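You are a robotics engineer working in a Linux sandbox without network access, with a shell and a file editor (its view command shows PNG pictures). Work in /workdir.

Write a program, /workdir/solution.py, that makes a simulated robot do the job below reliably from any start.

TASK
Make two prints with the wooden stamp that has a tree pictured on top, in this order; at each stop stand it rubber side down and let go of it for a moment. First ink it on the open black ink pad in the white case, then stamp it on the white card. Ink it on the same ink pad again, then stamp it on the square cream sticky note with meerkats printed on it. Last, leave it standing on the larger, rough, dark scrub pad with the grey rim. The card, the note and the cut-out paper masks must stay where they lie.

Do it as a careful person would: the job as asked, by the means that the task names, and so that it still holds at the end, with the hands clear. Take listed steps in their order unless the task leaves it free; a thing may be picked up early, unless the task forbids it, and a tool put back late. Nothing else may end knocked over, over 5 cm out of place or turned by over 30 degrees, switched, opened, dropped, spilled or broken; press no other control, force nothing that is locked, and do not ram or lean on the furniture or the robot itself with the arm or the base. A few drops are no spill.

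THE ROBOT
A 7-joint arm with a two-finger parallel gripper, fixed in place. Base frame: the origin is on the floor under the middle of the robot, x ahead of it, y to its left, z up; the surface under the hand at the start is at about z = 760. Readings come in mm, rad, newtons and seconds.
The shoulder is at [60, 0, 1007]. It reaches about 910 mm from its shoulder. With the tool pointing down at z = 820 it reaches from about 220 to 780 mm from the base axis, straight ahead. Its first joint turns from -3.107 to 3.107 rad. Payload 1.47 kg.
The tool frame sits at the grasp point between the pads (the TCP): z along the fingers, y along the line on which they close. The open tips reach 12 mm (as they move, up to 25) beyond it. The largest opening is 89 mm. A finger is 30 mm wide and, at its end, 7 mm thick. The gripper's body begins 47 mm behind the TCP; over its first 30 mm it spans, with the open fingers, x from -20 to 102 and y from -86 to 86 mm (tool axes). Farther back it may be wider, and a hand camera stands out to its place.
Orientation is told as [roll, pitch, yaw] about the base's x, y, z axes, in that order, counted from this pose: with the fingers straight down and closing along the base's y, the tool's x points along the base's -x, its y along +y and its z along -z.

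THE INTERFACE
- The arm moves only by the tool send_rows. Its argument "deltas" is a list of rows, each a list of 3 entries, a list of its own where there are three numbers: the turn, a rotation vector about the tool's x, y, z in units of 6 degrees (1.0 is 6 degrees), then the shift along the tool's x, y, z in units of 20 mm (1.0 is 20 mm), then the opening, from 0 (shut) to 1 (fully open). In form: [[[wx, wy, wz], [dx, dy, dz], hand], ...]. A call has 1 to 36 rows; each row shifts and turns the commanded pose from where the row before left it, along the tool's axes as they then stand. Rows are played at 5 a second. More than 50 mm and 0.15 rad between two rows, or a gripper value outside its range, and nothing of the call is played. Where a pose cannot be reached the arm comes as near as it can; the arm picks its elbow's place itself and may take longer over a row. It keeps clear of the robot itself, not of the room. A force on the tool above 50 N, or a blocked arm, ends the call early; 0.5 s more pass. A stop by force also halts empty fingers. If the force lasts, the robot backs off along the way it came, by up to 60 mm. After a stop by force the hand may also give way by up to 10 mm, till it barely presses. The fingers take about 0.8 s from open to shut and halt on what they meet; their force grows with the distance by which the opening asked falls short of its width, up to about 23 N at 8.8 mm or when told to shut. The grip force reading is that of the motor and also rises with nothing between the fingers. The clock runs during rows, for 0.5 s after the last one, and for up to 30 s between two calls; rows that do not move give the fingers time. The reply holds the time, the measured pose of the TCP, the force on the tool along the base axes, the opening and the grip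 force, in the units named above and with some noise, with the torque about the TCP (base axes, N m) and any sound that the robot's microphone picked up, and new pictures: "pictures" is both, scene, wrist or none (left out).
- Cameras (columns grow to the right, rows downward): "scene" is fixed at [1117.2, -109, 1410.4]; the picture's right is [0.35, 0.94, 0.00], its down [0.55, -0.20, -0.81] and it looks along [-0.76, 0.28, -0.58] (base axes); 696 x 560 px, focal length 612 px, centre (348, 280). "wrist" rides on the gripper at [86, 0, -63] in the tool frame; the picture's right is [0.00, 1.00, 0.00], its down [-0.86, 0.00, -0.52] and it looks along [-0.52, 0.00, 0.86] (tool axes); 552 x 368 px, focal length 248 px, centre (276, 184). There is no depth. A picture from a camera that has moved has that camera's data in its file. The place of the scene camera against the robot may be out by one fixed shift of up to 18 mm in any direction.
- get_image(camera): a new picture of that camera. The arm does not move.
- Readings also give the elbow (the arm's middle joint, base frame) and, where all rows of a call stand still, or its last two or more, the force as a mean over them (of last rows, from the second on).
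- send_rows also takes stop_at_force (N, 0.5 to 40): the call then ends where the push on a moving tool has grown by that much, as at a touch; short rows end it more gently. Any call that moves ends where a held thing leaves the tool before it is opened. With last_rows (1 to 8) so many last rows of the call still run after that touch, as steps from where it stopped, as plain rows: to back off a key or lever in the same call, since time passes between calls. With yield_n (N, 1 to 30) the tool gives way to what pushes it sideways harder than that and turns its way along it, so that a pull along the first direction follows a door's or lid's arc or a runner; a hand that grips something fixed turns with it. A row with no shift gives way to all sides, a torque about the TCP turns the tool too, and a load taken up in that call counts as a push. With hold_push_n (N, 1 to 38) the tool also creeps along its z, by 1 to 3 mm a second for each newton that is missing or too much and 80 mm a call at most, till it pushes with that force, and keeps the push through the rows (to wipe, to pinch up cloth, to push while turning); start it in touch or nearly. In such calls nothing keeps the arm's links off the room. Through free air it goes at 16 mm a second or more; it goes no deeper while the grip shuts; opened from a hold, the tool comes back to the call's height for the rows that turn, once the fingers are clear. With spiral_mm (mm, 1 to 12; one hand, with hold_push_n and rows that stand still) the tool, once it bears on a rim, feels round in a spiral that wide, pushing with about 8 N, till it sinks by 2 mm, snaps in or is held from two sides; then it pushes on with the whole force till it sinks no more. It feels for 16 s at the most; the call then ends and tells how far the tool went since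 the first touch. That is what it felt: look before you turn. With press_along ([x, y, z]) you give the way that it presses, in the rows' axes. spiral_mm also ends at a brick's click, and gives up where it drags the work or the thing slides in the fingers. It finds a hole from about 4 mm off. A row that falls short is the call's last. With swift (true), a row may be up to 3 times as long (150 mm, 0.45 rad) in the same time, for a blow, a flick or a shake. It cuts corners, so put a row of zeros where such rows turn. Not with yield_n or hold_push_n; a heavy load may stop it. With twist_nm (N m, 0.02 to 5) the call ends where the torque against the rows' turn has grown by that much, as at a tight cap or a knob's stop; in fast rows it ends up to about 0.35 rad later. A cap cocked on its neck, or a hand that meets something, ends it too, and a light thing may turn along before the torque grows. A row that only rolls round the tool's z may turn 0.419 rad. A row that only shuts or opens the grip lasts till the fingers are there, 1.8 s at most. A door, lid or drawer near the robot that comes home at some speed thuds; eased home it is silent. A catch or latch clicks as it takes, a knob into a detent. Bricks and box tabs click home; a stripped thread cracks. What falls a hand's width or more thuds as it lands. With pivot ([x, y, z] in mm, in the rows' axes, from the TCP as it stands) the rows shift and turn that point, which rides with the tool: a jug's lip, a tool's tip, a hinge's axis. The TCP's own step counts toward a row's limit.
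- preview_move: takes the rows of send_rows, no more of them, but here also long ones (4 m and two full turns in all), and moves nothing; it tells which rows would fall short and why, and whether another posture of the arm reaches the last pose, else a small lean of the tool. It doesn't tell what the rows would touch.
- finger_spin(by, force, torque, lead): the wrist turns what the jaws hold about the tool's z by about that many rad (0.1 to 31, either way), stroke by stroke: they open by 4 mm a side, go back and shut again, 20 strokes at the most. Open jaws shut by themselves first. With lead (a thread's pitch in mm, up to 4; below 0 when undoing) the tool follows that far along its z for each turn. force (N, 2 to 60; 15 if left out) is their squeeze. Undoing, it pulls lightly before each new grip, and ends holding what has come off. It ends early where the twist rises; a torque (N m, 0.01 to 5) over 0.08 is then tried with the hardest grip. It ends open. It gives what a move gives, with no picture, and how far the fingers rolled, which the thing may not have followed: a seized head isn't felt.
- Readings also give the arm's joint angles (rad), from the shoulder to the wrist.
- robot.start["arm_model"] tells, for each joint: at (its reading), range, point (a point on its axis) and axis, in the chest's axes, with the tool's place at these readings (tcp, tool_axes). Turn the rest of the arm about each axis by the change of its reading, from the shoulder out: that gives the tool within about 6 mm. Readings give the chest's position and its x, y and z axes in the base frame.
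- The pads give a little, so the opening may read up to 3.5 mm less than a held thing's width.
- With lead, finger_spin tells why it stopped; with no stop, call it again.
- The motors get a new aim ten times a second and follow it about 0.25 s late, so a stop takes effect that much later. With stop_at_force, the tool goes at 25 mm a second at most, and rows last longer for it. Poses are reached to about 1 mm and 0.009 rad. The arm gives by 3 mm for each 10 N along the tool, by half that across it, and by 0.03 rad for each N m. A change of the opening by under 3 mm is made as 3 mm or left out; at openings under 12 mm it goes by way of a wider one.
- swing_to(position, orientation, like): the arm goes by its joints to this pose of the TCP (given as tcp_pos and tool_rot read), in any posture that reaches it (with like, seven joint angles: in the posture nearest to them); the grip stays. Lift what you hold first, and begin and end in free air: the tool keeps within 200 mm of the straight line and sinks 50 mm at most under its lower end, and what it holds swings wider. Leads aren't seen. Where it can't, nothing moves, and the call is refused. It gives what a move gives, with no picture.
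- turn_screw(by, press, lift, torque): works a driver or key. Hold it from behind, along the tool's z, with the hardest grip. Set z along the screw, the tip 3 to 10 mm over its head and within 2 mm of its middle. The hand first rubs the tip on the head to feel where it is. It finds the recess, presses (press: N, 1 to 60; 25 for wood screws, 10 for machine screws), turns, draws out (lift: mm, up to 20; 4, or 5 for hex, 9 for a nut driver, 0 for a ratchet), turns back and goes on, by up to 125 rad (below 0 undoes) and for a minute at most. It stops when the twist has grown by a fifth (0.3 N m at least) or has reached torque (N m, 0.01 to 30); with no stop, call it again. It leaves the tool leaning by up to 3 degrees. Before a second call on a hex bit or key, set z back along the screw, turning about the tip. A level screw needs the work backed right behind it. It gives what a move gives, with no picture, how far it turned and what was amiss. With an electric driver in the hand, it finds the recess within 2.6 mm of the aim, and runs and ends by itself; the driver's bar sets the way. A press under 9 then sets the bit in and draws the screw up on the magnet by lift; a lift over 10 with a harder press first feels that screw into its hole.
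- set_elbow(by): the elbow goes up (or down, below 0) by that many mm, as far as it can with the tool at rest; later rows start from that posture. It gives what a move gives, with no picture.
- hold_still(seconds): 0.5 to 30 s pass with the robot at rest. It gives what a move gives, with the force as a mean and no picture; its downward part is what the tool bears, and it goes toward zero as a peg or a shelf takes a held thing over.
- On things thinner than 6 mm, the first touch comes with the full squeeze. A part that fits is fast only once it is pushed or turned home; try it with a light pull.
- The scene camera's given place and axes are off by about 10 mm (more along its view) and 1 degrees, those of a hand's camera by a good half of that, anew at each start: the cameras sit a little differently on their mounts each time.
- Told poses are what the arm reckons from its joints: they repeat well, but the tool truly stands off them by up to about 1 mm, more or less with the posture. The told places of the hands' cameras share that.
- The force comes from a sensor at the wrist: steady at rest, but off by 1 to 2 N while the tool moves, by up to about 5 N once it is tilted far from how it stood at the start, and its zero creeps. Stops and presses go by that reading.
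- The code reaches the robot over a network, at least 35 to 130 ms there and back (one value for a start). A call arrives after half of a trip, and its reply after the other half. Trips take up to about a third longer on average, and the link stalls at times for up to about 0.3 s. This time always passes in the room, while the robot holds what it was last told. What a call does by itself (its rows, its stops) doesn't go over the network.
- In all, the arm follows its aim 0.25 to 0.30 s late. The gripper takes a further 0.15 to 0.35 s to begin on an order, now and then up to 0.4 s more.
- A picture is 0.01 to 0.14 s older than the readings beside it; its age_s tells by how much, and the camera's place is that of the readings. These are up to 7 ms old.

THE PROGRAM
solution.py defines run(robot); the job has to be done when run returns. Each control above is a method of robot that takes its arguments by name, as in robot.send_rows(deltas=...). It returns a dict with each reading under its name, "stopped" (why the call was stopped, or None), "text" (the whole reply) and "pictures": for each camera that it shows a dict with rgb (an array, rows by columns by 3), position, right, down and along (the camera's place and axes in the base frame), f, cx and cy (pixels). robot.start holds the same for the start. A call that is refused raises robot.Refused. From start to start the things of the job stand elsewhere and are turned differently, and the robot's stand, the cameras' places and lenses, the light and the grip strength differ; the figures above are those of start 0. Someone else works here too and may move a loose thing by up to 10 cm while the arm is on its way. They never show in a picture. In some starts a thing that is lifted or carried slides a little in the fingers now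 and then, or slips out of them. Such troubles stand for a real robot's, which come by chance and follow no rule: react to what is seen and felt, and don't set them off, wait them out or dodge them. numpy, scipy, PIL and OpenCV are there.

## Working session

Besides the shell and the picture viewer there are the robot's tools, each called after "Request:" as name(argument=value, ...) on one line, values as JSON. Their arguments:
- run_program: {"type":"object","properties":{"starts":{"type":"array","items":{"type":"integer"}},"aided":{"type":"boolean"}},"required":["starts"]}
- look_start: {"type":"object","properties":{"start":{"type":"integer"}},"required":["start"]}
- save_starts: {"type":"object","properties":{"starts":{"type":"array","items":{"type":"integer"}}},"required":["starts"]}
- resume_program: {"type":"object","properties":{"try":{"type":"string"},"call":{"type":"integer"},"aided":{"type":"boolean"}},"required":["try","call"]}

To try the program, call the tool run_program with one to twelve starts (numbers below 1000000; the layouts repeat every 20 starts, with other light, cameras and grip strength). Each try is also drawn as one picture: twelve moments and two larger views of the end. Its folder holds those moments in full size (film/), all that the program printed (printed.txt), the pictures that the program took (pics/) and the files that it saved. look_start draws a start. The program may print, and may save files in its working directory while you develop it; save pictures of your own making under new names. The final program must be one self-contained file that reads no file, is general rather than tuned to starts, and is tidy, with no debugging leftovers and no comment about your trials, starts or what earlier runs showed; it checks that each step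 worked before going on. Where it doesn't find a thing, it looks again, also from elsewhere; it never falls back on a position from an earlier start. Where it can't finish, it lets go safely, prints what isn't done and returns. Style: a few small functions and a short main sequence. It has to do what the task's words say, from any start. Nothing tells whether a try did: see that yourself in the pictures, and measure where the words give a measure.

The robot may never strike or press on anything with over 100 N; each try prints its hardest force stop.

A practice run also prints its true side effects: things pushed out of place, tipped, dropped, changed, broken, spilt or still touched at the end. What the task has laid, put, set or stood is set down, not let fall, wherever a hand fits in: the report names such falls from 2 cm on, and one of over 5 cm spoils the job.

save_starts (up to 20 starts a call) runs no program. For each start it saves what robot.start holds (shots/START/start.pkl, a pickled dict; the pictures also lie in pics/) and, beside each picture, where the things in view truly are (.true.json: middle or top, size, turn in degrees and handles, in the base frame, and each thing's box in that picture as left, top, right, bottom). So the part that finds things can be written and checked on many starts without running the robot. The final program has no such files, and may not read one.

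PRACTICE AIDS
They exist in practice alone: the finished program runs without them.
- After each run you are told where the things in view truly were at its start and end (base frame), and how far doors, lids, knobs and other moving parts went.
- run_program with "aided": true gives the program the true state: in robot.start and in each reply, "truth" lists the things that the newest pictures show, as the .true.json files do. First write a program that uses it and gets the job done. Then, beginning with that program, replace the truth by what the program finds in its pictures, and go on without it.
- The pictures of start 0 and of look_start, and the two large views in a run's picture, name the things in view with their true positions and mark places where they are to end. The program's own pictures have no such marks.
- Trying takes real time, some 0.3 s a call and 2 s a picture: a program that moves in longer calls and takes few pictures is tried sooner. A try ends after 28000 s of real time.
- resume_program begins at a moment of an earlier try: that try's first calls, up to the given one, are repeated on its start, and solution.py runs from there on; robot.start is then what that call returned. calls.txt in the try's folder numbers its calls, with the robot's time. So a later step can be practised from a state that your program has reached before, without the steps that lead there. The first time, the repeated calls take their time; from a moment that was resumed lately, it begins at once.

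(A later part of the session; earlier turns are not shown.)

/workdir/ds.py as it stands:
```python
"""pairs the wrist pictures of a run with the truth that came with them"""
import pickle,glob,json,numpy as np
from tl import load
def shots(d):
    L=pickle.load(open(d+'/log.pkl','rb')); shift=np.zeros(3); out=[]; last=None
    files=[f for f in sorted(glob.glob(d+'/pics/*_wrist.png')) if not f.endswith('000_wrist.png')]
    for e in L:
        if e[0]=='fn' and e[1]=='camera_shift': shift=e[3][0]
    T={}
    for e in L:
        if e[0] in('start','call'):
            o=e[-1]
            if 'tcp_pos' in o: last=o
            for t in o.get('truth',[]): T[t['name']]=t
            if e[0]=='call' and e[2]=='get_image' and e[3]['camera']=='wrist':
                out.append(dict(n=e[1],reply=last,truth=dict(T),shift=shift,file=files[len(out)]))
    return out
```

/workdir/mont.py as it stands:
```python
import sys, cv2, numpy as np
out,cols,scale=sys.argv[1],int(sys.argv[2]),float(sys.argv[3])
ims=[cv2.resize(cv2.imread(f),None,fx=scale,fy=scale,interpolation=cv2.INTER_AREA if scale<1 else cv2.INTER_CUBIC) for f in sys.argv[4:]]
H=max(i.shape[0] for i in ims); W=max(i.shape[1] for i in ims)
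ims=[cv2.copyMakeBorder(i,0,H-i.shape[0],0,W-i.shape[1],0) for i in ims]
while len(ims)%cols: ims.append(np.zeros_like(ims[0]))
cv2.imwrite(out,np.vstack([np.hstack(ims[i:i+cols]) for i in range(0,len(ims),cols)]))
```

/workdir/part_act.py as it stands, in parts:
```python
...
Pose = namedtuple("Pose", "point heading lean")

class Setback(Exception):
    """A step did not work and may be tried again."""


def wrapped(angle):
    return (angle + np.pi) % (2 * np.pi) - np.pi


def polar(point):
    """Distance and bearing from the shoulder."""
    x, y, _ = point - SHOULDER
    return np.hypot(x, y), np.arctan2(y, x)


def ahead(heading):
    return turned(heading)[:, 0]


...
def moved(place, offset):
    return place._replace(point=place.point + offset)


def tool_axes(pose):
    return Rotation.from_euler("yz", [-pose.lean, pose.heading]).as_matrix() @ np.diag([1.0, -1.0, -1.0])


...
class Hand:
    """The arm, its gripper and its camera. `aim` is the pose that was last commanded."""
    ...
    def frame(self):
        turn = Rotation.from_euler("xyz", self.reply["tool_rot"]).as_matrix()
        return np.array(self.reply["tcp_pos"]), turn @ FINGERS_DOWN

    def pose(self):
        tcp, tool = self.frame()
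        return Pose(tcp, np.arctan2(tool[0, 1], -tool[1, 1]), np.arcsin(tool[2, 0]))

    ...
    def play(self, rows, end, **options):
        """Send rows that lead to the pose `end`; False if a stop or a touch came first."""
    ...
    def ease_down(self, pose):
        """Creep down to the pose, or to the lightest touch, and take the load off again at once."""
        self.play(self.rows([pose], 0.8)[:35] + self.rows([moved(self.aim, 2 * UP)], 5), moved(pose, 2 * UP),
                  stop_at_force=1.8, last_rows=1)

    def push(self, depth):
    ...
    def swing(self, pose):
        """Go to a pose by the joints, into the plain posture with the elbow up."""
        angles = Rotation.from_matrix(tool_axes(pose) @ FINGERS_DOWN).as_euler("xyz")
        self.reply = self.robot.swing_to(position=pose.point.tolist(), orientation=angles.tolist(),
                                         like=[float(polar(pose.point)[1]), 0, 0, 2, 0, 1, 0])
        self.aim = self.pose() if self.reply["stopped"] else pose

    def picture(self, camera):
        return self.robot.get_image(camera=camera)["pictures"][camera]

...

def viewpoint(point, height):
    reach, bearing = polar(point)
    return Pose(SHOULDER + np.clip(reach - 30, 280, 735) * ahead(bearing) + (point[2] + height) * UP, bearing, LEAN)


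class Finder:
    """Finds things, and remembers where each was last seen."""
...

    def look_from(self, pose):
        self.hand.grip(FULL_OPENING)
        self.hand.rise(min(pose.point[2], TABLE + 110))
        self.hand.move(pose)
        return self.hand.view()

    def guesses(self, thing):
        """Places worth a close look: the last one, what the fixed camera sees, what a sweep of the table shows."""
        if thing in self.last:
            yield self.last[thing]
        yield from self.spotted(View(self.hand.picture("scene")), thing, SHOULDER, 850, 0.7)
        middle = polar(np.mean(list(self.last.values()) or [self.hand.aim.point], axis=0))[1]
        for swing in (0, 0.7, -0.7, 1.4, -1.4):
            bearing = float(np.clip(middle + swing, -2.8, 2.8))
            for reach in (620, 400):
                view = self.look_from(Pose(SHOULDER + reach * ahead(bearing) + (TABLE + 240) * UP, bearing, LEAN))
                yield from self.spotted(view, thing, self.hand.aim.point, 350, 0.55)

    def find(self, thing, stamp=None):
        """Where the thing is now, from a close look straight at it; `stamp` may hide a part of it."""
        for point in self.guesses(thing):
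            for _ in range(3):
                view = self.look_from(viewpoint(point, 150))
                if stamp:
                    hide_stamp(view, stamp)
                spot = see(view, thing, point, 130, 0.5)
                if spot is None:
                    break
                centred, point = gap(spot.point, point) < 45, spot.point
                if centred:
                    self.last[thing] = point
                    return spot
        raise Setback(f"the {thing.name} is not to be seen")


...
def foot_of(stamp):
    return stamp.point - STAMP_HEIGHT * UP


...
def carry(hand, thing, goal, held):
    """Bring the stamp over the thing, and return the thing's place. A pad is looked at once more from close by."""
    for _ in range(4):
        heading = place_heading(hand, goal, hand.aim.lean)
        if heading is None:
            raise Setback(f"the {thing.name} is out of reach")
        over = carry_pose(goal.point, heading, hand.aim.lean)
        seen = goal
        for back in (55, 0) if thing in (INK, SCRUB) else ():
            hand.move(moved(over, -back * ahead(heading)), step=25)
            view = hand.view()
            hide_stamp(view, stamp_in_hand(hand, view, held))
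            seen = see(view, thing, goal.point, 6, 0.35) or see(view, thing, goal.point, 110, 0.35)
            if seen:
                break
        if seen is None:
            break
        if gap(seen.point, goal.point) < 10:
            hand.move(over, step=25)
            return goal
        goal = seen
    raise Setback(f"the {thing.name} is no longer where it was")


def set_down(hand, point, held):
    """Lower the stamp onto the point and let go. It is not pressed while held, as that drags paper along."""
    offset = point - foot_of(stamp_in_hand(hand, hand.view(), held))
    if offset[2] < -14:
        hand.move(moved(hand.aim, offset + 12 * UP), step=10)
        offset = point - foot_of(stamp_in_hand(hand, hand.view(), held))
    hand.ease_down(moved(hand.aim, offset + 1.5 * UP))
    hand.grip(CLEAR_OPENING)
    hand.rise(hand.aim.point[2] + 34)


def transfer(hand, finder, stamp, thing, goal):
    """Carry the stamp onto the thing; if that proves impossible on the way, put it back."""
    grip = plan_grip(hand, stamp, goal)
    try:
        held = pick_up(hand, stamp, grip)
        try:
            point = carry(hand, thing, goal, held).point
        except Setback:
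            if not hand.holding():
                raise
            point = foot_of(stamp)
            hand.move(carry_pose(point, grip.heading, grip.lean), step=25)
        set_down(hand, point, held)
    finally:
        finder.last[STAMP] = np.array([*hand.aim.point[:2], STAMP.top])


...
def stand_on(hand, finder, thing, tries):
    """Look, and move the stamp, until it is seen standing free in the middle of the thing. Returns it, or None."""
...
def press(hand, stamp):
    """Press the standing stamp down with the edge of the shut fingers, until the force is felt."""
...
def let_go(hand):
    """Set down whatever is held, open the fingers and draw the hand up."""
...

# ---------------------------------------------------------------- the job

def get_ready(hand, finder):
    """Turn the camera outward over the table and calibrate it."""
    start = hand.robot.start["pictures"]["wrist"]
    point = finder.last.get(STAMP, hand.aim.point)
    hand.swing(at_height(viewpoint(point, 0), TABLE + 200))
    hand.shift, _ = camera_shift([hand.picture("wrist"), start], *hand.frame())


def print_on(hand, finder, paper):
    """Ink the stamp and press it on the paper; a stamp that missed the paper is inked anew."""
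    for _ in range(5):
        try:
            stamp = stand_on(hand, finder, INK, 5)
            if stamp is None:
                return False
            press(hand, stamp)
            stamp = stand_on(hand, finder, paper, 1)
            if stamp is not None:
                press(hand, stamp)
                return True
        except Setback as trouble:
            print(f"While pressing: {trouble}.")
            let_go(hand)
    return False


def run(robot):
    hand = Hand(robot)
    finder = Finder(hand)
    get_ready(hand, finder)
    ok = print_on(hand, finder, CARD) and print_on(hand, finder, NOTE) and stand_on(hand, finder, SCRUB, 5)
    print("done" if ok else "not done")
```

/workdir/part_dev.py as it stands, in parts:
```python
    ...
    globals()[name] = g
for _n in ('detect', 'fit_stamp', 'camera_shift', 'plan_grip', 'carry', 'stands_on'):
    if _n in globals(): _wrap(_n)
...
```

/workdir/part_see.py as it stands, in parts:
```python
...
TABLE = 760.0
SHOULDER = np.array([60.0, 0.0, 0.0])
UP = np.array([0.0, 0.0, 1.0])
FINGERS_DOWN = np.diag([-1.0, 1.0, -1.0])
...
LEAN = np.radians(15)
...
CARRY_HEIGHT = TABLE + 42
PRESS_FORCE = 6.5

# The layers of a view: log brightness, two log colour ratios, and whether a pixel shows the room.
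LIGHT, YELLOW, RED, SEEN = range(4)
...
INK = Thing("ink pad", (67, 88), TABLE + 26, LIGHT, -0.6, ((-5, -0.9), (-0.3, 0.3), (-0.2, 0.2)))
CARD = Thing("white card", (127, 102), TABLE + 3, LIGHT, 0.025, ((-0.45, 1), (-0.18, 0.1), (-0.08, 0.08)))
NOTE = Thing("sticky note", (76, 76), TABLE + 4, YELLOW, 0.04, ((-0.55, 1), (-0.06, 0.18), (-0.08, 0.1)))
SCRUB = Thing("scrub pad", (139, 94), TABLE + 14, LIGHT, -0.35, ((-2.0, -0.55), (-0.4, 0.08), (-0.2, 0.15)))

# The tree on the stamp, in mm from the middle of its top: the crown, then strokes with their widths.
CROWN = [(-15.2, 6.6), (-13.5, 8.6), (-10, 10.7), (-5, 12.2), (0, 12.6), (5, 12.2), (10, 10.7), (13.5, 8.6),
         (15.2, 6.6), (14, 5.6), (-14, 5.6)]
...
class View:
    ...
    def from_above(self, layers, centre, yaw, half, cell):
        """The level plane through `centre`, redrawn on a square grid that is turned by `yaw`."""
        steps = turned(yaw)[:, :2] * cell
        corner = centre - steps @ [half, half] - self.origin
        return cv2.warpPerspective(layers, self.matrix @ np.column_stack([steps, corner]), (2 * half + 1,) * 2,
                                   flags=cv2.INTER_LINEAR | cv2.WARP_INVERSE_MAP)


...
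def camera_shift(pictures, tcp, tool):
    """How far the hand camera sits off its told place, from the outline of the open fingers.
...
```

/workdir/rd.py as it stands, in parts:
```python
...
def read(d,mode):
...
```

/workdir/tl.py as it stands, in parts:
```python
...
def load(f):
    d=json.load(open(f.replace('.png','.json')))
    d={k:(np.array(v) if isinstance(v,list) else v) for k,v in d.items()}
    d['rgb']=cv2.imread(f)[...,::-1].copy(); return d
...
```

```bash
cd /workdir && python3 - <<'E'
s=open('part_act.py').read()
s=s.replace('''class Setback(Exception):
    """A step did not work and may be tried again."""
''','''class Setback(Exception):
    """A step did not work and may be tried again."""


class Stuck(Exception):
    """A step has failed too often."""
''')
s=s.replace('''        """Go to a pose by the joints, into the plain posture with the elbow up."""
        angles = Rotation.from_matrix(tool_axes(pose) @ FINGERS_DOWN).as_euler("xyz")
        self.reply = self.robot.swing_to(position=pose.point.tolist(), orientation=angles.tolist(),
                                         like=[float(polar(pose.point)[1]), 0, 0, 2, 0, 1, 0])
        self.aim = self.pose() if self.reply["stopped"] else pose
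''','''        """Go to a pose by the joints, into the plain posture with the elbow up; False if that failed."""
        angles = Rotation.from_matrix(tool_axes(pose) @ FINGERS_DOWN).as_euler("xyz")
        try:
            self.reply = self.robot.swing_to(position=pose.point.tolist(), orientation=angles.tolist(),
                                             like=[float(polar(pose.point)[1]), 0, 0, 2, 0, 1, 0])
        except self.robot.Refused:
            return False
        self.aim = self.pose() if self.reply["stopped"] else pose
        return not self.reply["stopped"]
''')
s=s.replace('''        self.play(self.rows([pose], 0.8)[:35] + self.rows([moved(self.aim, 2 * UP)], 5), moved(pose, 2 * UP),
                  stop_at_force=1.8, last_rows=1)
''','''        step = max(0.8, np.linalg.norm(pose.point - self.aim.point) / 30)
        rows = self.rows([pose], step) + self.rows([moved(self.aim, 2 * UP)], 5)
        self.play(rows, moved(pose, 2 * UP), stop_at_force=1.8, last_rows=1)
''')
s=s.replace('''def viewpoint(point, height):
    reach, bearing = polar(point)
    return Pose(SHOULDER + np.clip(reach - 30, 280, 735) * ahead(bearing) + (point[2] + height) * UP, bearing, LEAN)
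''','''def outward_pose(reach, bearing, z):
    return Pose(SHOULDER + reach * ahead(bearing) + z * UP, bearing, LEAN)


def viewpoint(point):
    reach, bearing = polar(point)
    return outward_pose(np.clip(reach - 30, 290, 735), np.clip(bearing, -2.9, 2.9), point[2] + 150)
''')
s=s.replace('''        middle = polar(np.mean(list(self.last.values()) or [self.hand.aim.point], axis=0))[1]
        for swing in (0, 0.7, -0.7, 1.4, -1.4):
            bearing = float(np.clip(middle + swing, -2.8, 2.8))
            for reach in (620, 400):
                view = self.look_from(Pose(SHOULDER + reach * ahead(bearing) + (TABLE + 240) * UP, bearing, LEAN))
''','''        for bearing in np.clip(self.middle() + np.array([0, 0.7, -0.7, 1.4, -1.4]), -2.8, 2.8):
            for reach in (680, 450):
                view = self.look_from(outward_pose(reach, bearing, TABLE + 240))
''')
s=s.replace('''    def look_from(self, pose):''','''    def middle(self):
        """The bearing of the things seen so far, or else of the hand."""
        return polar(np.mean(list(self.last.values()) or [self.hand.aim.point], axis=0))[1]

    def look_from(self, pose):''')
s=s.replace("viewpoint(point, 150)","viewpoint(point)")
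s=s.replace('''def set_down(hand, point, held):
    """Lower the stamp onto the point and let go. It is not pressed while held, as that drags paper along."""
''','''def set_down(hand, point, held, on_pad):
    """Lower the stamp onto the point and let go. It must not bear on paper while held, as that drags the paper."""
''')
s=s.replace("offset + 1.5 * UP))","offset + (-6 if on_pad else 1) * UP))")
s=s.replace("thing in (INK, SCRUB) else ()","thing in PADS else ()")
s=s.replace('''            point = carry(hand, thing, goal, held).point
''','''            point, on_pad = carry(hand, thing, goal, held).point, thing in PADS
''')
s=s.replace('''            point = foot_of(stamp)
''','''            point, on_pad = foot_of(stamp), False
''')
s=s.replace("set_down(hand, point, held)\n    finally","set_down(hand, point, held, on_pad)\n    finally")
a=s.index('# ---------------------------------------------------------------- the job')
s=s[:a]+'''# ---------------------------------------------------------------- the job

def get_ready(hand, finder):
    """Turn the hand camera outward over the table and calibrate it."""
    bearings = (finder.middle(), polar(hand.aim.point)[1])
    any(hand.swing(outward_pose(reach, bearing, TABLE + 200)) for bearing in bearings for reach in (580, 480))
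    hand.shift, _ = camera_shift([hand.picture("wrist"), hand.robot.start["pictures"]["wrist"]], *hand.frame())


def bring_to_pad(hand, finder, pad):
    stamp = stand_on(hand, finder, pad, TRIES)
    if stamp is None:
        raise Stuck(f"the stamp could not be stood on the {pad.name}")
    return stamp


def print_shows(finder, stamp):
    """Whether the paper bears a dark mark where this stamp stood."""
    view = finder.look_from(viewpoint(foot_of(stamp)))
    light = view.from_above(view.layers, foot_of(stamp), stamp.yaw, 20, 1.0)[..., LIGHT]
    return np.diff(np.percentile(light, [5, 70]))[0] > 0.25


def make_print(hand, finder, paper, next_pad):
    """Ink the stamp, press it on the paper, move it on and look at the print. After a mishap it is inked anew."""
    for _ in range(TRIES):
        try:
            press(hand, bring_to_pad(hand, finder, INK))
            stamp = stand_on(hand, finder, paper, 1)
            if stamp is None:
                continue
            press(hand, stamp)
        except Setback as trouble:
            print(f"While pressing: {trouble}.")
            let_go(hand)
            continue
        bring_to_pad(hand, finder, next_pad)
        if print_shows(finder, stamp):
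            return
        print(f"No print shows on the {paper.name}.")
    raise Stuck(f"no print could be made on the {paper.name}")


def run(robot):
    hand = Hand(robot)
    finder = Finder(hand)
    todo = ["the print on the card", "the print on the note", "the stamp's place on the scrub pad"]
    try:
        get_ready(hand, finder)
        for paper, next_pad in ((CARD, INK), (NOTE, SCRUB)):
            make_print(hand, finder, paper, next_pad)
            todo.pop(0)
        bring_to_pad(hand, finder, SCRUB)
        print("Both prints are made, and the stamp stands on the scrub pad.")
    except (Setback, Stuck, robot.Refused) as trouble:
        let_go(hand)
        print(f"Stopped: {trouble}. Not done: {', '.join(todo)}.")
'''
open('part_act.py','w').write(s)
s=open('part_see.py').read()
s=s.replace("PRESS_FORCE = 6.5\n","PRESS_FORCE = 6.5\nTRIES = 5\n")
s=s.replace('''
# The tree on the stamp''','''PADS = (INK, SCRUB)

# The tree on the stamp''')
open('part_see.py','w').write(s)
s=open('part_dev.py').read()
s=s.replace("'stands_on'):","'stands_on', 'print_shows'):")
open('part_dev.py','w').write(s)
E
cat part_see.py part_act.py part_dev.py > solution.py && python3 -c "import solution"
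```

```text
(no output)
```

Request:
run_program(starts=[1,2,3,4,5,17], aided=true)

```text
start 1: the program ran to its end; ended at 292 s after 221 calls; force stops 0; side effects: none; picture: runs/011_start1/film.png
truly, at the start (base frame, mm): wooden tree stamp middle [671.0, 148.0, 772.0], turned 118.0 degrees; black ink pad middle [743.0, 288.0, 777.0], turned -84.0 degrees; white stamped card middle [609.0, 505.0, 763.0], its own corners [[558.0, 569.0, 763.0], [558.0, 442.0, 763.0], [660.0, 442.0, 763.0], [660.0, 569.0, 763.0]], 100% lying open; stamped sticky note middle [588.0, 357.0, 765.0], its own corners [[550.0, 395.0, 763.0], [551.0, 319.0, 763.0], [626.0, 319.0, 768.0], [625.0, 395.0, 768.0]], 100% lying open; stamp scrub pad middle [367.0, 499.0, 767.0], turned -136.0 degrees; curled spare mask middle [560.0, 255.0, 764.0], its own corners [[545.0, 289.0, 763.0], [546.0, 221.0, 763.0], [584.0, 243.0, 767.0], [587.0, 254.0, 767.0]], 100% lying open; flat meerkat mask middle [574.0, 469.0, 764.0], its own corners [[560.0, 503.0, 764.0], [560.0, 435.0, 763.0], [599.0, 457.0, 764.0], [601.0, 468.0, 764.0]], 100% lying open
truly, at the end (base frame, mm): wooden tree stamp middle [371.0, 500.0, 787.0], turned 134.0 degrees; black ink pad middle [744.0, 290.0, 777.0], turned -83.0 degrees; white stamped card middle [609.0, 506.0, 763.0], its own corners [[558.0, 569.0, 763.0], [559.0, 442.0, 763.0], [660.0, 442.0, 763.0], [660.0, 569.0, 763.0]], 100% lying open; stamped sticky note middle [588.0, 357.0, 763.0], its own corners [[550.0, 395.0, 763.0], [551.0, 319.0, 763.0], [626.0, 319.0, 763.0], [626.0, 395.0, 763.0]], 100% lying open; stamp scrub pad middle [367.0, 499.0, 767.0], turned -136.0 degrees; flat meerkat mask middle [574.0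, 469.0, 764.0], its own corners [[560.0, 503.0, 764.0], [560.0, 435.0, 763.0], [599.0, 457.0, 764.0], [601.0, 468.0, 764.0]], 100% lying open; curled spare mask middle [560.0, 255.0, 764.0], its own corners [[545.0, 289.0, 763.0], [546.0, 221.0, 763.0], [584.0, 243.0, 767.0], [587.0, 254.0, 767.0]], 100% lying open; grid paper pad middle [667.0, 429.0, 761.0], turned -90.0 degrees; curled spare mask middle [631.0, 281.0, 764.0], its own corners [[624.0, 318.0, 764.0], [609.0, 253.0, 764.0], [653.0, 264.0, 766.0], [658.0, 274.0, 766.0]], 100% lying open; meerkat stamp middle [742.0, 544.0, 783.0], turned -87.0 degrees; large acrylic block middle [749.0, 539.0, 771.0], turned -86.0 degrees
truly, parts that move: lid of the red ink pad turns from 0 (shut) to 170 (open) degrees: -0 at the start, -0 to -0 on the way, -0 at the end; lid of the blue ink pad turns from 0 (shut) to 170 (open) degrees: -0 at the start, -0 to -0 on the way, -0 at the end
Both prints are made, and the stamp stands on the scrub pad.

start 2: the program ran to its end; ended at 294 s after 214 calls; force stops 0; side effects: none; picture: runs/011_start2/film.png
truly, at the start (base frame, mm): wooden tree stamp middle [361.0, 148.0, 772.0], turned -77.0 degrees; black ink pad middle [743.0, 238.0, 777.0], turned -84.0 degrees; white stamped card middle [609.0, 455.0, 763.0], its own corners [[558.0, 519.0, 763.0], [558.0, 392.0, 763.0], [660.0, 392.0, 763.0], [660.0, 519.0, 763.0]], 100% lying open; stamped sticky note middle [588.0, 307.0, 765.0], its own corners [[550.0, 345.0, 763.0], [551.0, 269.0, 763.0], [626.0, 269.0, 768.0], [625.0, 345.0, 768.0]], 100% lying open; stamp scrub pad middle [428.0, 483.0, 767.0], turned 17.0 degrees; flat meerkat mask middle [574.0, 419.0, 764.0],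 its own corners [[560.0, 453.0, 764.0], [560.0, 385.0, 763.0], [599.0, 407.0, 764.0], [601.0, 418.0, 764.0]], 100% lying open; curled spare mask middle [560.0, 205.0, 764.0], its own corners [[545.0, 239.0, 763.0], [546.0, 171.0, 763.0], [584.0, 193.0, 767.0], [587.0, 204.0, 767.0]], 100% lying open; curled spare mask middle [631.0, 231.0, 764.0], its own corners [[624.0, 268.0, 764.0], [608.0, 203.0, 764.0], [653.0, 214.0, 766.0], [658.0, 224.0, 766.0]], 100% lying open; grid paper pad middle [667.0, 379.0, 761.0], turned -90.0 degrees; ink pad lid middle [743.0, 238.0, 767.0], turned -84.0 degrees; meerkat stamp middle [742.0, 494.0, 783.0], turned -87.0 degrees; large acrylic block middle [748.0, 489.0, 771.0], turned -86.0 degrees
truly, at the end (base frame, mm): wooden tree stamp middle [430.0, 483.0, 787.0], turned -73.0 degrees; black ink pad middle [743.0, 237.0, 777.0], turned -84.0 degrees; white stamped card middle [609.0, 454.0, 763.0], its own corners [[558.0, 517.0, 763.0], [559.0, 390.0, 763.0], [660.0, 391.0, 763.0], [660.0, 518.0, 763.0]], 100% lying open; stamped sticky note middle [588.0, 307.0, 763.0], its own corners [[550.0, 345.0, 763.0], [551.0, 269.0, 763.0], [626.0, 269.0, 763.0], [626.0, 345.0, 763.0]], 100% lying open; stamp scrub pad middle [428.0, 483.0, 767.0], turned 17.0 degrees; flat meerkat mask middle [574.0, 417.0, 764.0], its own corners [[560.0, 451.0, 764.0], [560.0, 384.0, 763.0], [599.0, 405.0, 764.0], [601.0, 417.0, 764.0]], 100% lying open; grid paper pad middle [667.0, 379.0, 761.0], turned -90.0 degrees; curled spare mask middle [560.0, 205.0, 764.0], its own corners [[545.0, 239.0, 763.0], [546.0, 171.0, 763.0], [584.0, 193.0, 767.0], [587.0, 204.0, 767.0]], 100% lying open; curled spare mask middle [631.0, 231.0, 764.0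], its own corners [[624.0, 268.0, 764.0], [609.0, 203.0, 764.0], [653.0, 214.0, 766.0], [658.0, 224.0, 766.0]], 100% lying open; meerkat stamp middle [742.0, 494.0, 783.0], turned -87.0 degrees; large acrylic block middle [749.0, 489.0, 771.0], turned -86.0 degrees; ink pad lid middle [743.0, 238.0, 767.0], turned -84.0 degrees
truly, parts that move: lid of the red ink pad turns from 0 (shut) to 170 (open) degrees: -0 at the start, -0 to -0 on the way, -0 at the end
Both prints are made, and the stamp stands on the scrub pad.

start 3: the program ran to its end; ended at 269 s after 211 calls; force stops 0; side effects: none; picture: runs/011_start3/film.png
truly, at the start (base frame, mm): wooden tree stamp middle [344.0, 157.0, 772.0], turned 40.0 degrees; black ink pad middle [693.0, 238.0, 777.0], turned -84.0 degrees; white stamped card middle [559.0, 455.0, 763.0], its own corners [[508.0, 519.0, 763.0], [508.0, 392.0, 763.0], [610.0, 392.0, 763.0], [610.0, 519.0, 763.0]], 100% lying open; stamped sticky note middle [538.0, 307.0, 765.0], its own corners [[500.0, 345.0, 763.0], [501.0, 269.0, 763.0], [576.0, 269.0, 768.0], [575.0, 345.0, 768.0]], 100% lying open; stamp scrub pad middle [326.0, 321.0, 767.0], turned 167.0 degrees; flat meerkat mask middle [524.0, 419.0, 764.0], its own corners [[510.0, 453.0, 764.0], [510.0, 385.0, 763.0], [549.0, 407.0, 764.0], [551.0, 418.0, 764.0]], 100% lying open
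truly, at the end (base frame, mm): wooden tree stamp middle [328.0, 322.0, 787.0], turned 77.0 degrees; black ink pad middle [692.0, 238.0, 777.0], turned -84.0 degrees; white stamped card middle [559.0, 456.0, 763.0], its own corners [[507.0, 518.0, 763.0], [509.0, 391.0, 763.0], [611.0, 393.0, 763.0], [608.0, 520.0, 763.0]], 100% lying open; stamped sticky note middle [538.0, 307.0, 763.0], its own corners [[500.0, 345.0, 763.0], [501.0, 269.0, 763.0], [576.0, 269.0, 763.0], [576.0, 345.0, 763.0]], 100% lying open; stamp scrub pad middle [326.0, 321.0, 767.0], turned 167.0 degrees; curled spare mask middle [510.0, 205.0, 764.0], its own corners [[495.0, 239.0, 763.0], [496.0, 171.0, 763.0], [534.0, 193.0, 767.0], [537.0, 204.0, 767.0]], 100% lying open; flat meerkat mask middle [524.0, 418.0, 764.0], its own corners [[509.0, 452.0, 764.0], [511.0, 385.0, 763.0], [549.0, 407.0, 764.0], [551.0, 418.0, 764.0]], 100% lying open; curled spare mask middle [581.0, 231.0, 764.0], its own corners [[574.0, 268.0, 764.0], [559.0, 203.0, 764.0], [603.0, 214.0, 766.0], [608.0, 224.0, 766.0]], 100% lying open; grid paper pad middle [617.0, 379.0, 761.0], turned -90.0 degrees; ink pad lid middle [694.0, 238.0, 767.0], turned -84.0 degrees; cream card middle [515.0, -60.0, 760.0], its own corners [[475.0, -10.0, 760.0], [481.0, -114.0, 760.0], [555.0, -111.0, 760.0], [549.0, -6.0, 760.0]], 100% lying open
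truly, parts that move: lid of the red ink pad turns from 0 (shut) to 170 (open) degrees: -0 at the start, -0 to -0 on the way, -0 at the end; lid of the blue ink pad turns from 0 (shut) to 170 (open) degrees: -0 at the start, -0 to -0 on the way, -0 at the end
Both prints are made, and the stamp stands on the scrub pad.

start 4: the program ran to its end; ended at 280 s after 208 calls; force stops 0; side effects: none; picture: runs/011_start4/film.png
truly, at the start (base frame, mm): wooden tree stamp middle [319.0, 142.0, 772.0], turned -4.0 degrees; black ink pad middle [693.0, 188.0, 777.0], turned -84.0 degrees; white stamped card middle [559.0, 405.0, 763.0], its own corners [[508.0, 469.0, 763.0], [508.0, 342.0, 763.0], [610.0, 342.0, 763.0], [610.0, 469.0, 763.0]], 100% lying open; stamped sticky note middle [538.0, 257.0, 765.0], its own corners [[500.0, 295.0, 763.0], [501.0, 219.0, 763.0], [576.0, 219.0, 768.0], [575.0, 295.0, 768.0]], 100% lying open; stamp scrub pad middle [283.0, 284.0, 767.0], turned -74.0 degrees; flat meerkat mask middle [524.0, 369.0, 764.0], its own corners [[510.0, 403.0, 764.0], [510.0, 335.0, 763.0], [549.0, 357.0, 764.0], [551.0, 368.0, 764.0]], 100% lying open
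truly, at the end (base frame, mm): wooden tree stamp middle [284.0, 288.0, 787.0], turned 16.0 degrees; black ink pad middle [694.0, 188.0, 777.0], turned -84.0 degrees; white stamped card middle [559.0, 404.0, 763.0], its own corners [[508.0, 467.0, 763.0], [509.0, 340.0, 763.0], [611.0, 341.0, 763.0], [609.0, 468.0, 763.0]], 100% lying open; stamped sticky note middle [538.0, 257.0, 763.0], its own corners [[500.0, 295.0, 763.0], [501.0, 219.0, 763.0], [576.0, 219.0, 763.0], [576.0, 295.0, 763.0]], 100% lying open; stamp scrub pad middle [283.0, 284.0, 767.0], turned -74.0 degrees; curled spare mask middle [510.0, 155.0, 764.0], its own corners [[495.0, 189.0, 763.0], [496.0, 121.0, 763.0], [534.0, 143.0, 767.0], [537.0, 154.0, 767.0]], 100% lying open; flat meerkat mask middle [524.0, 367.0, 764.0], its own corners [[510.0, 401.0, 764.0], [510.0, 333.0, 763.0], [549.0, 355.0, 764.0], [551.0, 366.0, 764.0]], 100% lying open; curled spare mask middle [581.0, 181.0, 764.0], its own corners [[574.0, 218.0, 764.0], [559.0, 153.0, 764.0], [603.0, 164.0, 766.0], [608.0, 174.0, 766.0]], 100% lying open; grid paper pad middle [617.0, 329.0, 761.0], turned -90.0 degrees
truly, parts that move: lid of the red ink pad turns from 0 (shut) to 170 (open) degrees: -0 at the start, -0 to -0 on the way, -0 at the end; lid of the blue ink pad turns from 0 (shut) to 170 (open) degrees: -0 at the start, -0 to -0 on the way, -0 at the end
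Both prints are made, and the stamp stands on the scrub pad.

start 5: the program ran to its end; ended at 634 s after 359 calls; force stops 0; side effects: none; picture: runs/011_start5/film.png
truly, at the start (base frame, mm): wooden tree stamp middle [340.0, -138.0, 772.0], turned 145.0 degrees; black ink pad middle [743.0, 188.0, 777.0], turned -84.0 degrees; white stamped card middle [609.0, 406.0, 763.0], its own corners [[558.0, 469.0, 763.0], [558.0, 342.0, 763.0], [660.0, 342.0, 763.0], [660.0, 469.0, 763.0]], 100% lying open; stamped sticky note middle [588.0, 257.0, 765.0], its own corners [[550.0, 295.0, 763.0], [550.0, 219.0, 763.0], [626.0, 220.0, 768.0], [625.0, 296.0, 768.0]], 100% lying open; stamp scrub pad middle [438.0, 334.0, 767.0], turned 85.0 degrees; curled spare mask middle [560.0, 155.0, 764.0], its own corners [[545.0, 189.0, 763.0], [546.0, 121.0, 763.0], [584.0, 143.0, 767.0], [587.0, 154.0, 767.0]], 100% lying open; flat meerkat mask middle [574.0, 369.0, 764.0], its own corners [[559.0, 403.0, 764.0], [559.0, 335.0, 763.0], [598.0, 357.0, 764.0], [601.0, 368.0, 764.0]], 100% lying open; curled spare mask middle [631.0, 181.0, 764.0], its own corners [[624.0, 218.0, 764.0], [608.0, 153.0, 764.0], [653.0, 164.0, 766.0], [658.0, 174.0, 766.0]], 100% lying open
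truly, at the end (base frame, mm): wooden tree stamp middle [752.0, 190.0, 798.0], turned -174.0 degrees; black ink pad middle [746.0, 189.0, 777.0], turned -84.0 degrees; white stamped card middle [609.0, 406.0, 763.0], its own corners [[558.0, 469.0, 763.0], [558.0, 342.0, 763.0], [660.0, 342.0, 763.0], [660.0, 469.0, 763.0]], 100% lying open; stamped sticky note middle [588.0, 257.0, 765.0], its own corners [[550.0, 295.0, 763.0], [551.0, 219.0, 763.0], [626.0, 220.0, 768.0], [625.0, 296.0, 768.0]], 100% lying open; stamp scrub pad middle [438.0, 334.0, 767.0], turned 85.0 degrees
truly, parts that move: lid of the red ink pad turns from 0 (shut) to 170 (open) degrees: -0 at the start, -0 to -0 on the way, -0 at the end; lid of the blue ink pad turns from 0 (shut) to 170 (open) degrees: -0 at the start, -0 to -0 on the way, -0 at the end; lid of the green ink pad turns from 0 (shut) to 170 (open) degrees: -0 at the start, -0 to -0 on the way, -0 at the end
On the way to the white card: the white card is not to be seen.
On the way to the white card: the white card is not to be seen.
On the way to the white card: the arm fell short of its aim.
On the way to the white card: the white card is not to be seen.
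On the way to the white card: the arm fell short of its aim.
On the way to the white card: the white card is not to be seen.
On the way to the white card: the arm fell short of its aim.
On the way to the white card: the arm fell short of its aim.
On the way to the white card: the arm fell short of its aim.
Stopped: no print could be made on the white card. Not done: the print on the card, the print on the note, the stamp's place on the scrub pad.

start 17: the program ran to its end; ended at 279 s after 211 calls; force stops 0; side effects: none; picture: runs/011_start17/film.png
truly, at the start (base frame, mm): wooden tree stamp middle [95.0, -308.0, 772.0], turned -168.0 degrees; black ink pad middle [288.0, -693.0, 777.0], turned -174.0 degrees; white stamped card middle [505.0, -559.0, 763.0], its own corners [[569.0, -508.0, 763.0], [442.0, -508.0, 763.0], [442.0, -610.0, 763.0], [569.0, -610.0, 763.0]], 100% lying open; stamped sticky note middle [357.0, -538.0, 765.0], its own corners [[395.0, -500.0, 763.0], [319.0, -501.0, 763.0], [319.0, -576.0, 768.0], [395.0, -575.0, 768.0]], 100% lying open; stamp scrub pad middle [416.0, -246.0, 767.0], turned 2.0 degrees; cream card middle [-10.0, -515.0, 760.0], its own corners [[40.0, -475.0, 760.0], [-65.0, -481.0, 760.0], [-61.0, -555.0, 760.0], [44.0, -549.0, 760.0]], 100% lying open; blue card middle [-150.0, -510.0, 760.0], its own corners [[-95.0, -477.0, 760.0], [-200.0, -469.0, 760.0], [-205.0, -543.0, 760.0], [-100.0, -551.0, 760.0]], 100% lying open; lid of the blue ink pad middle [-150.0, -647.0, 777.0], turned to -0.0 degrees (shut 0.0, open 170.0); lid of the red ink pad middle [0.0, -647.0, 777.0], turned to -0.0 degrees (shut 0.0, open 170.0); blue ink pad middle [-150.0, -650.0, 767.0], turned 180.0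 degrees; red ink pad middle [0.0, -650.0, 767.0], turned 180.0 degrees; pink card middle [-295.0, -515.0, 760.0], its own corners [[-244.0, -476.0, 760.0], [-349.0, -480.0, 760.0], [-346.0, -554.0, 760.0], [-241.0, -550.0, 760.0]], 100% lying open; lid of the green ink pad middle [-300.0, -647.0, 777.0], turned to -0.0 degrees (shut 0.0, open 170.0); green ink pad middle [-300.0, -650.0, 767.0], turned 180.0 degrees; wooden heart stamp middle [-126.0, -825.0, 772.0], turned -172.0 degrees; curled spare mask middle [255.0, -510.0, 764.0], its own corners [[288.0, -495.0, 763.0], [221.0, -496.0, 763.0], [243.0, -534.0, 767.0], [254.0, -537.0, 767.0]], 100% lying open
truly, at the end (base frame, mm): wooden tree stamp middle [417.0, -248.0, 787.0], turned -88.0 degrees; black ink pad middle [288.0, -693.0, 777.0], turned -174.0 degrees; white stamped card middle [505.0, -559.0, 763.0], its own corners [[568.0, -508.0, 763.0], [441.0, -509.0, 763.0], [442.0, -611.0, 763.0], [569.0, -610.0, 763.0]], 100% lying open; stamped sticky note middle [357.0, -538.0, 763.0], its own corners [[395.0, -500.0, 763.0], [319.0, -501.0, 763.0], [319.0, -576.0, 763.0], [395.0, -576.0, 763.0]], 100% lying open; stamp scrub pad middle [416.0, -246.0, 767.0], turned 2.0 degrees; flat meerkat mask middle [469.0, -524.0, 764.0], its own corners [[502.0, -510.0, 764.0], [435.0, -510.0, 763.0], [457.0, -549.0, 764.0], [468.0, -552.0, 764.0]], 100% lying open; curled spare mask middle [255.0, -510.0, 764.0], its own corners [[289.0, -495.0, 763.0], [221.0, -497.0, 763.0], [243.0, -535.0, 767.0], [254.0, -537.0, 767.0]], 100% lying open; curled spare mask middle [281.0, -581.0, 764.0], its own corners [[318.0, -574.0, 764.0], [253.0, -559.0, 764.0], [264.0, -603.0, 766.0], [274.0, -608.0, 766.0]],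 100% lying open; grid paper pad middle [429.0, -617.0, 761.0], turned 180.0 degrees
truly, parts that move: lid of the blue ink pad turns from 0 (shut) to 170 (open) degrees: -0 at the start, -0 to -0 on the way, -0 at the end; lid of the red ink pad turns from 0 (shut) to 170 (open) degrees: -0 at the start, -0 to -0 on the way, -0 at the end; lid of the green ink pad turns from 0 (shut) to 170 (open) degrees: -0 at the start, -0 to -0 on the way, -0 at the end
Both prints are made, and the stamp stands on the scrub pad.
```

```bash
cd /workdir && python3 sm.py runs/011_start{1,2,3,4,17} ; python3 sm.py runs/011_start5 | cut -c1-700; python3 rd.py f runs/011_start5 | grep -i card | head -30;  grep -h "" /dev/null; python3 - <<'E'
import pickle
for d in (1,2,3,4,17):
    L=pickle.load(open(f'/workdir/runs/011_start{d}/log.pkl','rb')); print([e[3] for e in L if e[0]=='fn' and e[1]=='print_shows'],end=' ')
E
```

```text
011_start1
  shift [-1.8 -2.8 -6. ] 0.46
   ink 0.98/4 0.98/4 0.98/5 0.98/5 0.97/4 0.98/5 0.98/5 | card 0.70/148 0.59/159 0.83/3 0.83/2 | note 0.90/1 0.91/2 | scrub 0.98/3 0.98/3 0.98/3 0.97/3
   press [(4.2, 0.4), (6.5, 0.8), (7.5, 1.9), (7.1, 1.5), (6.8, 1.4)] release z 788T 767 788T 768 776T []
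011_start2
  shift [-5.5 -2.   5. ] 0.46
   ink 0.97/4 0.98/4 0.97/4 0.98/4 0.98/4 0.97/4 0.98/4 0.98/5 | card 0.83/1 0.81/1 | note 0.91/2 0.92/2 | scrub 0.97/1 0.99/8 0.97/4 0.97/4
   press [(6.9, 0.7), (7.3, 3.2), (6.5, 0.7), (6.8, 2.9)] release z 788T 767 788T 768 776T []
011_start3
  shift [ 6.2  0.8 11.5] 0.53
   ink 0.98/5 0.97/4 0.98/4 0.98/5 0.98/9 0.98/5 0.98/5 | card 0.82/2 0.82/1 | note 0.93/1 0.93/1 | scrub 0.97/3 0.97/3 0.97/2 0.97/2
   press [(8.4, 1.5), (9.0, 4.0), (6.5, 0.8), (7.7, 1.4)] release z 788T 768 788T 768 776T []
011_start4
  shift [-3.  -5.5  3. ] 0.48
   ink 0.98/5 0.97/4 0.98/5 0.98/5 0.97/5 0.98/6 0.98/6 | card 0.85/3 0.83/3 | note 0.93/2 0.93/2 | scrub 0.98/4 0.98/3 0.98/4 0.98/4
   press [(8.2, 1.4), (7.0, 2.4), (6.9, 0.9), (7.0, 0.3)] release z 788T 767 788T 769 776T []
011_start17
  shift [-1.2 -0.2  3. ] 0.43
   ink 0.98/4 0.97/4 0.98/4 0.98/4 0.97/4 0.98/4 0.98/4 | card 0.80/1 0.81/1 | note 0.89/1 0.91/1 | scrub 0.98/3 0.96/5 0.98/3 0.98/3
   press [(6.6, 1.1), (8.0, 3.0), (7.2, 0.5), (6.9, 2.1)] release z 788T 766 788T 768 776T []
011_start5
  shift [ -1.5   1.2 -16.5] 0.45
   ink 0.98/5 0.97/4 0.98/5 0.98/5 0.98/5 0.98/5 0.98/5 | card 0.38/59 0.40/65 0.07/875 0.39/59 0.31/804 0.38/59 0.40/92 0.55/227 0.80/2 0.39/59 0.38/58 0.54/228 0.39/59 0.59/1 0.39/804 0.38/59 0.41/92 0.54/227 0.37/59 0.42/92 0.38/59 0.38/59 0.39/90 0.52/227 0.39/63 0.38/59 0.37/804
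   press [(8.3, 1.4), (6.9, 0.5), (7.3, 0.8), (7.7, 1.1), (7.0, 1.9)] release z 788T []
  0 detect white card 0.83 at [608. 412. 763.] err [-1.   5.9  0. ] 0.0 
  48 detect white card 0.38 at [597. 464. 763.] err [-12.   57.9   0. ] 0.0 
  49 detect white card 0.68 at [ 465. -648.  763.] err [ -144.  -1053.6     0. ] 0.0 
  51 detect white card 0.49 at [579. 183. 763.] err [ -29.8 -222.8    0. ] 0.0 
  53 detect white card 0.53 at [629. 166. 763.] err [  20.3 -240.1    0. ] 0.0 
  55 detect white card 0.74 at [610. 409. 763.] err [0.8 2.7 0. ] 0.0 
  57 detect white card 0.40 at [580. 464. 763.] err [-29.2  57.7   0. ] 0.0 
  59 detect white card 0.30 at [559. 321. 763.] err [-50.4 -85.2   0. ] 0.0 
  61 detect white card 0.40 at [619. 164. 763.] err [  10.2 -241.9    0. ] 0.0 
  63 detect white card 0.52 at [627. 166. 763.] err [  17.9 -240.2    0. ] 0.0 
  66 detect white card 0.11 at [ 22. 349. 763.] err [-586.9  -57.3    0. ] 0.0 
  68 detect white card 0.37 at [283. 478. 763.] err [-326.2   72.3    0. ] 0.0 
  71 detect white card 0.42 at [ 417. -869.  763.] err [ -192.4 -1275.5     0. ] 0.0 
  73 detect white card 0.55 at [ 579. -408.  763.] err [ -29.7 -814.2    0. ] 0.0 
  75 detect white card 0.07 at [ 685. -465.  763.] err [  75.7 -871.4    0. ] 0.0 
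  80 detect white card 0.39 at [598. 464. 763.] err [-11.   57.9   0. ] 0.0 
  81 detect white card 0.52 at [ 453. -641.  763.] err [ -156.4 -1046.9     0. ] 0.0 
  83 detect white card 0.55 at [577. 182. 763.] err [ -31.8 -223.9    0. ] 0.0 
  85 detect white card 0.52 at [610. 243. 763.] err [   0.8 -163.4    0. ] 0.0 
  87 detect white card 0.39 at [582. 486. 763.] err [-26.6  79.6   0. ] 0.0 
  89 detect white card 0.31 at [560. 319. 763.] err [-49.1 -87.    0. ] 0.0 
  91 detect white card 0.38 at [635. 171. 763.] err [  25.5 -234.8    0. ] 0.0 
  93 detect white card 0.69 at [ 593. -394.  763.] err [ -16.2 -800.3    0. ] 0.0 
  95 detect white card 0.31 at [ 592. -398.  763.] err [ -17.1 -804.3    0. ] 0.0 
  98 detect white card 0.12 at [ 25. 345. 763.] err [-584.2  -61.2    0. ] 0.0 
  100 detect white card 0.22 at [281. 478. 763.] err [-328.    72.1    0. ] 0.0 
  103 detect white card 0.39 at [ 420. -865.  763.] err [ -189.5 -1271.3     0. ] 0.0 
  105 detect white card 0.21 at [ 111. -102.  763.] err [-497.8 -508.2    0. ] 0.0 
  128 detect white card 0.38 at [597. 464. 763.] err [-12.   57.9   0. ] 0.0 
  129 detect white card 0.84 at [607. 412. 763.] err [-2.  6.  0.] 0.0 
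['np.True_', 'np.True_'] ['np.True_', 'np.True_'] ['np.True_', 'np.True_'] ['np.True_', 'np.True_'] ['np.True_', 'np.True_'] 
```

```bash
cd /workdir && cat > cardpics.py <<'E'
import sys,ds,numpy as np,cv2,glob
def cardshots(d,maxd=60):
    out=[]
    for s in ds.shots(d):
        t=s['truth'].get('white stamped card')
        if t and s['reply']['gripper_width']>80 and np.linalg.norm(np.array(s['reply']['tcp_pos'][:2])-t['centre'][:2])<maxd and s['reply']['tcp_pos'][2]<960: out.append(s)
    return out
if __name__=='__main__':
    print(' '.join(cardshots(d)[0]['file'] for d in sys.argv[1:]))
E
python3 - <<'E'
import ds
for s in ds.shots('/workdir/runs/011_start1')[:14]: print(s['n'],s['file'][-13:],s['reply']['tcp_pos'],end='; ')
E
python3 mont.py v/a.png 2 1.25 $(python3 cardpics.py runs/011_start{5,1,17} runs/010_start0)
```

```text
2 003_wrist.png [574.5, 267.8, 959.6]; 4 005_wrist.png [626.3, 110.6, 934.7]; 6 007_wrist.png [701.4, 258.8, 936.2]; 11 013_wrist.png [669.2, 146.6, 831.4]; 18 021_wrist.png [687.5, 283.2, 834.9]; 20 024_wrist.png [742.3, 288.6, 835.4]; 22 026_wrist.png [743.3, 287.3, 832.2]; 29 035_wrist.png [715.4, 276.1, 935.4]; 31 037_wrist.png [719.2, 277.2, 936.1]; 34 041_wrist.png [743.8, 287.9, 853.6]; 47 057_wrist.png [719.1, 276.9, 957.6]; 49 059_wrist.png [567.5, 463.6, 912.9]; 51 061_wrist.png [551.9, 343.3, 913.2]; 54 064_wrist.png [648.7, 339.6, 999.7]; 
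```

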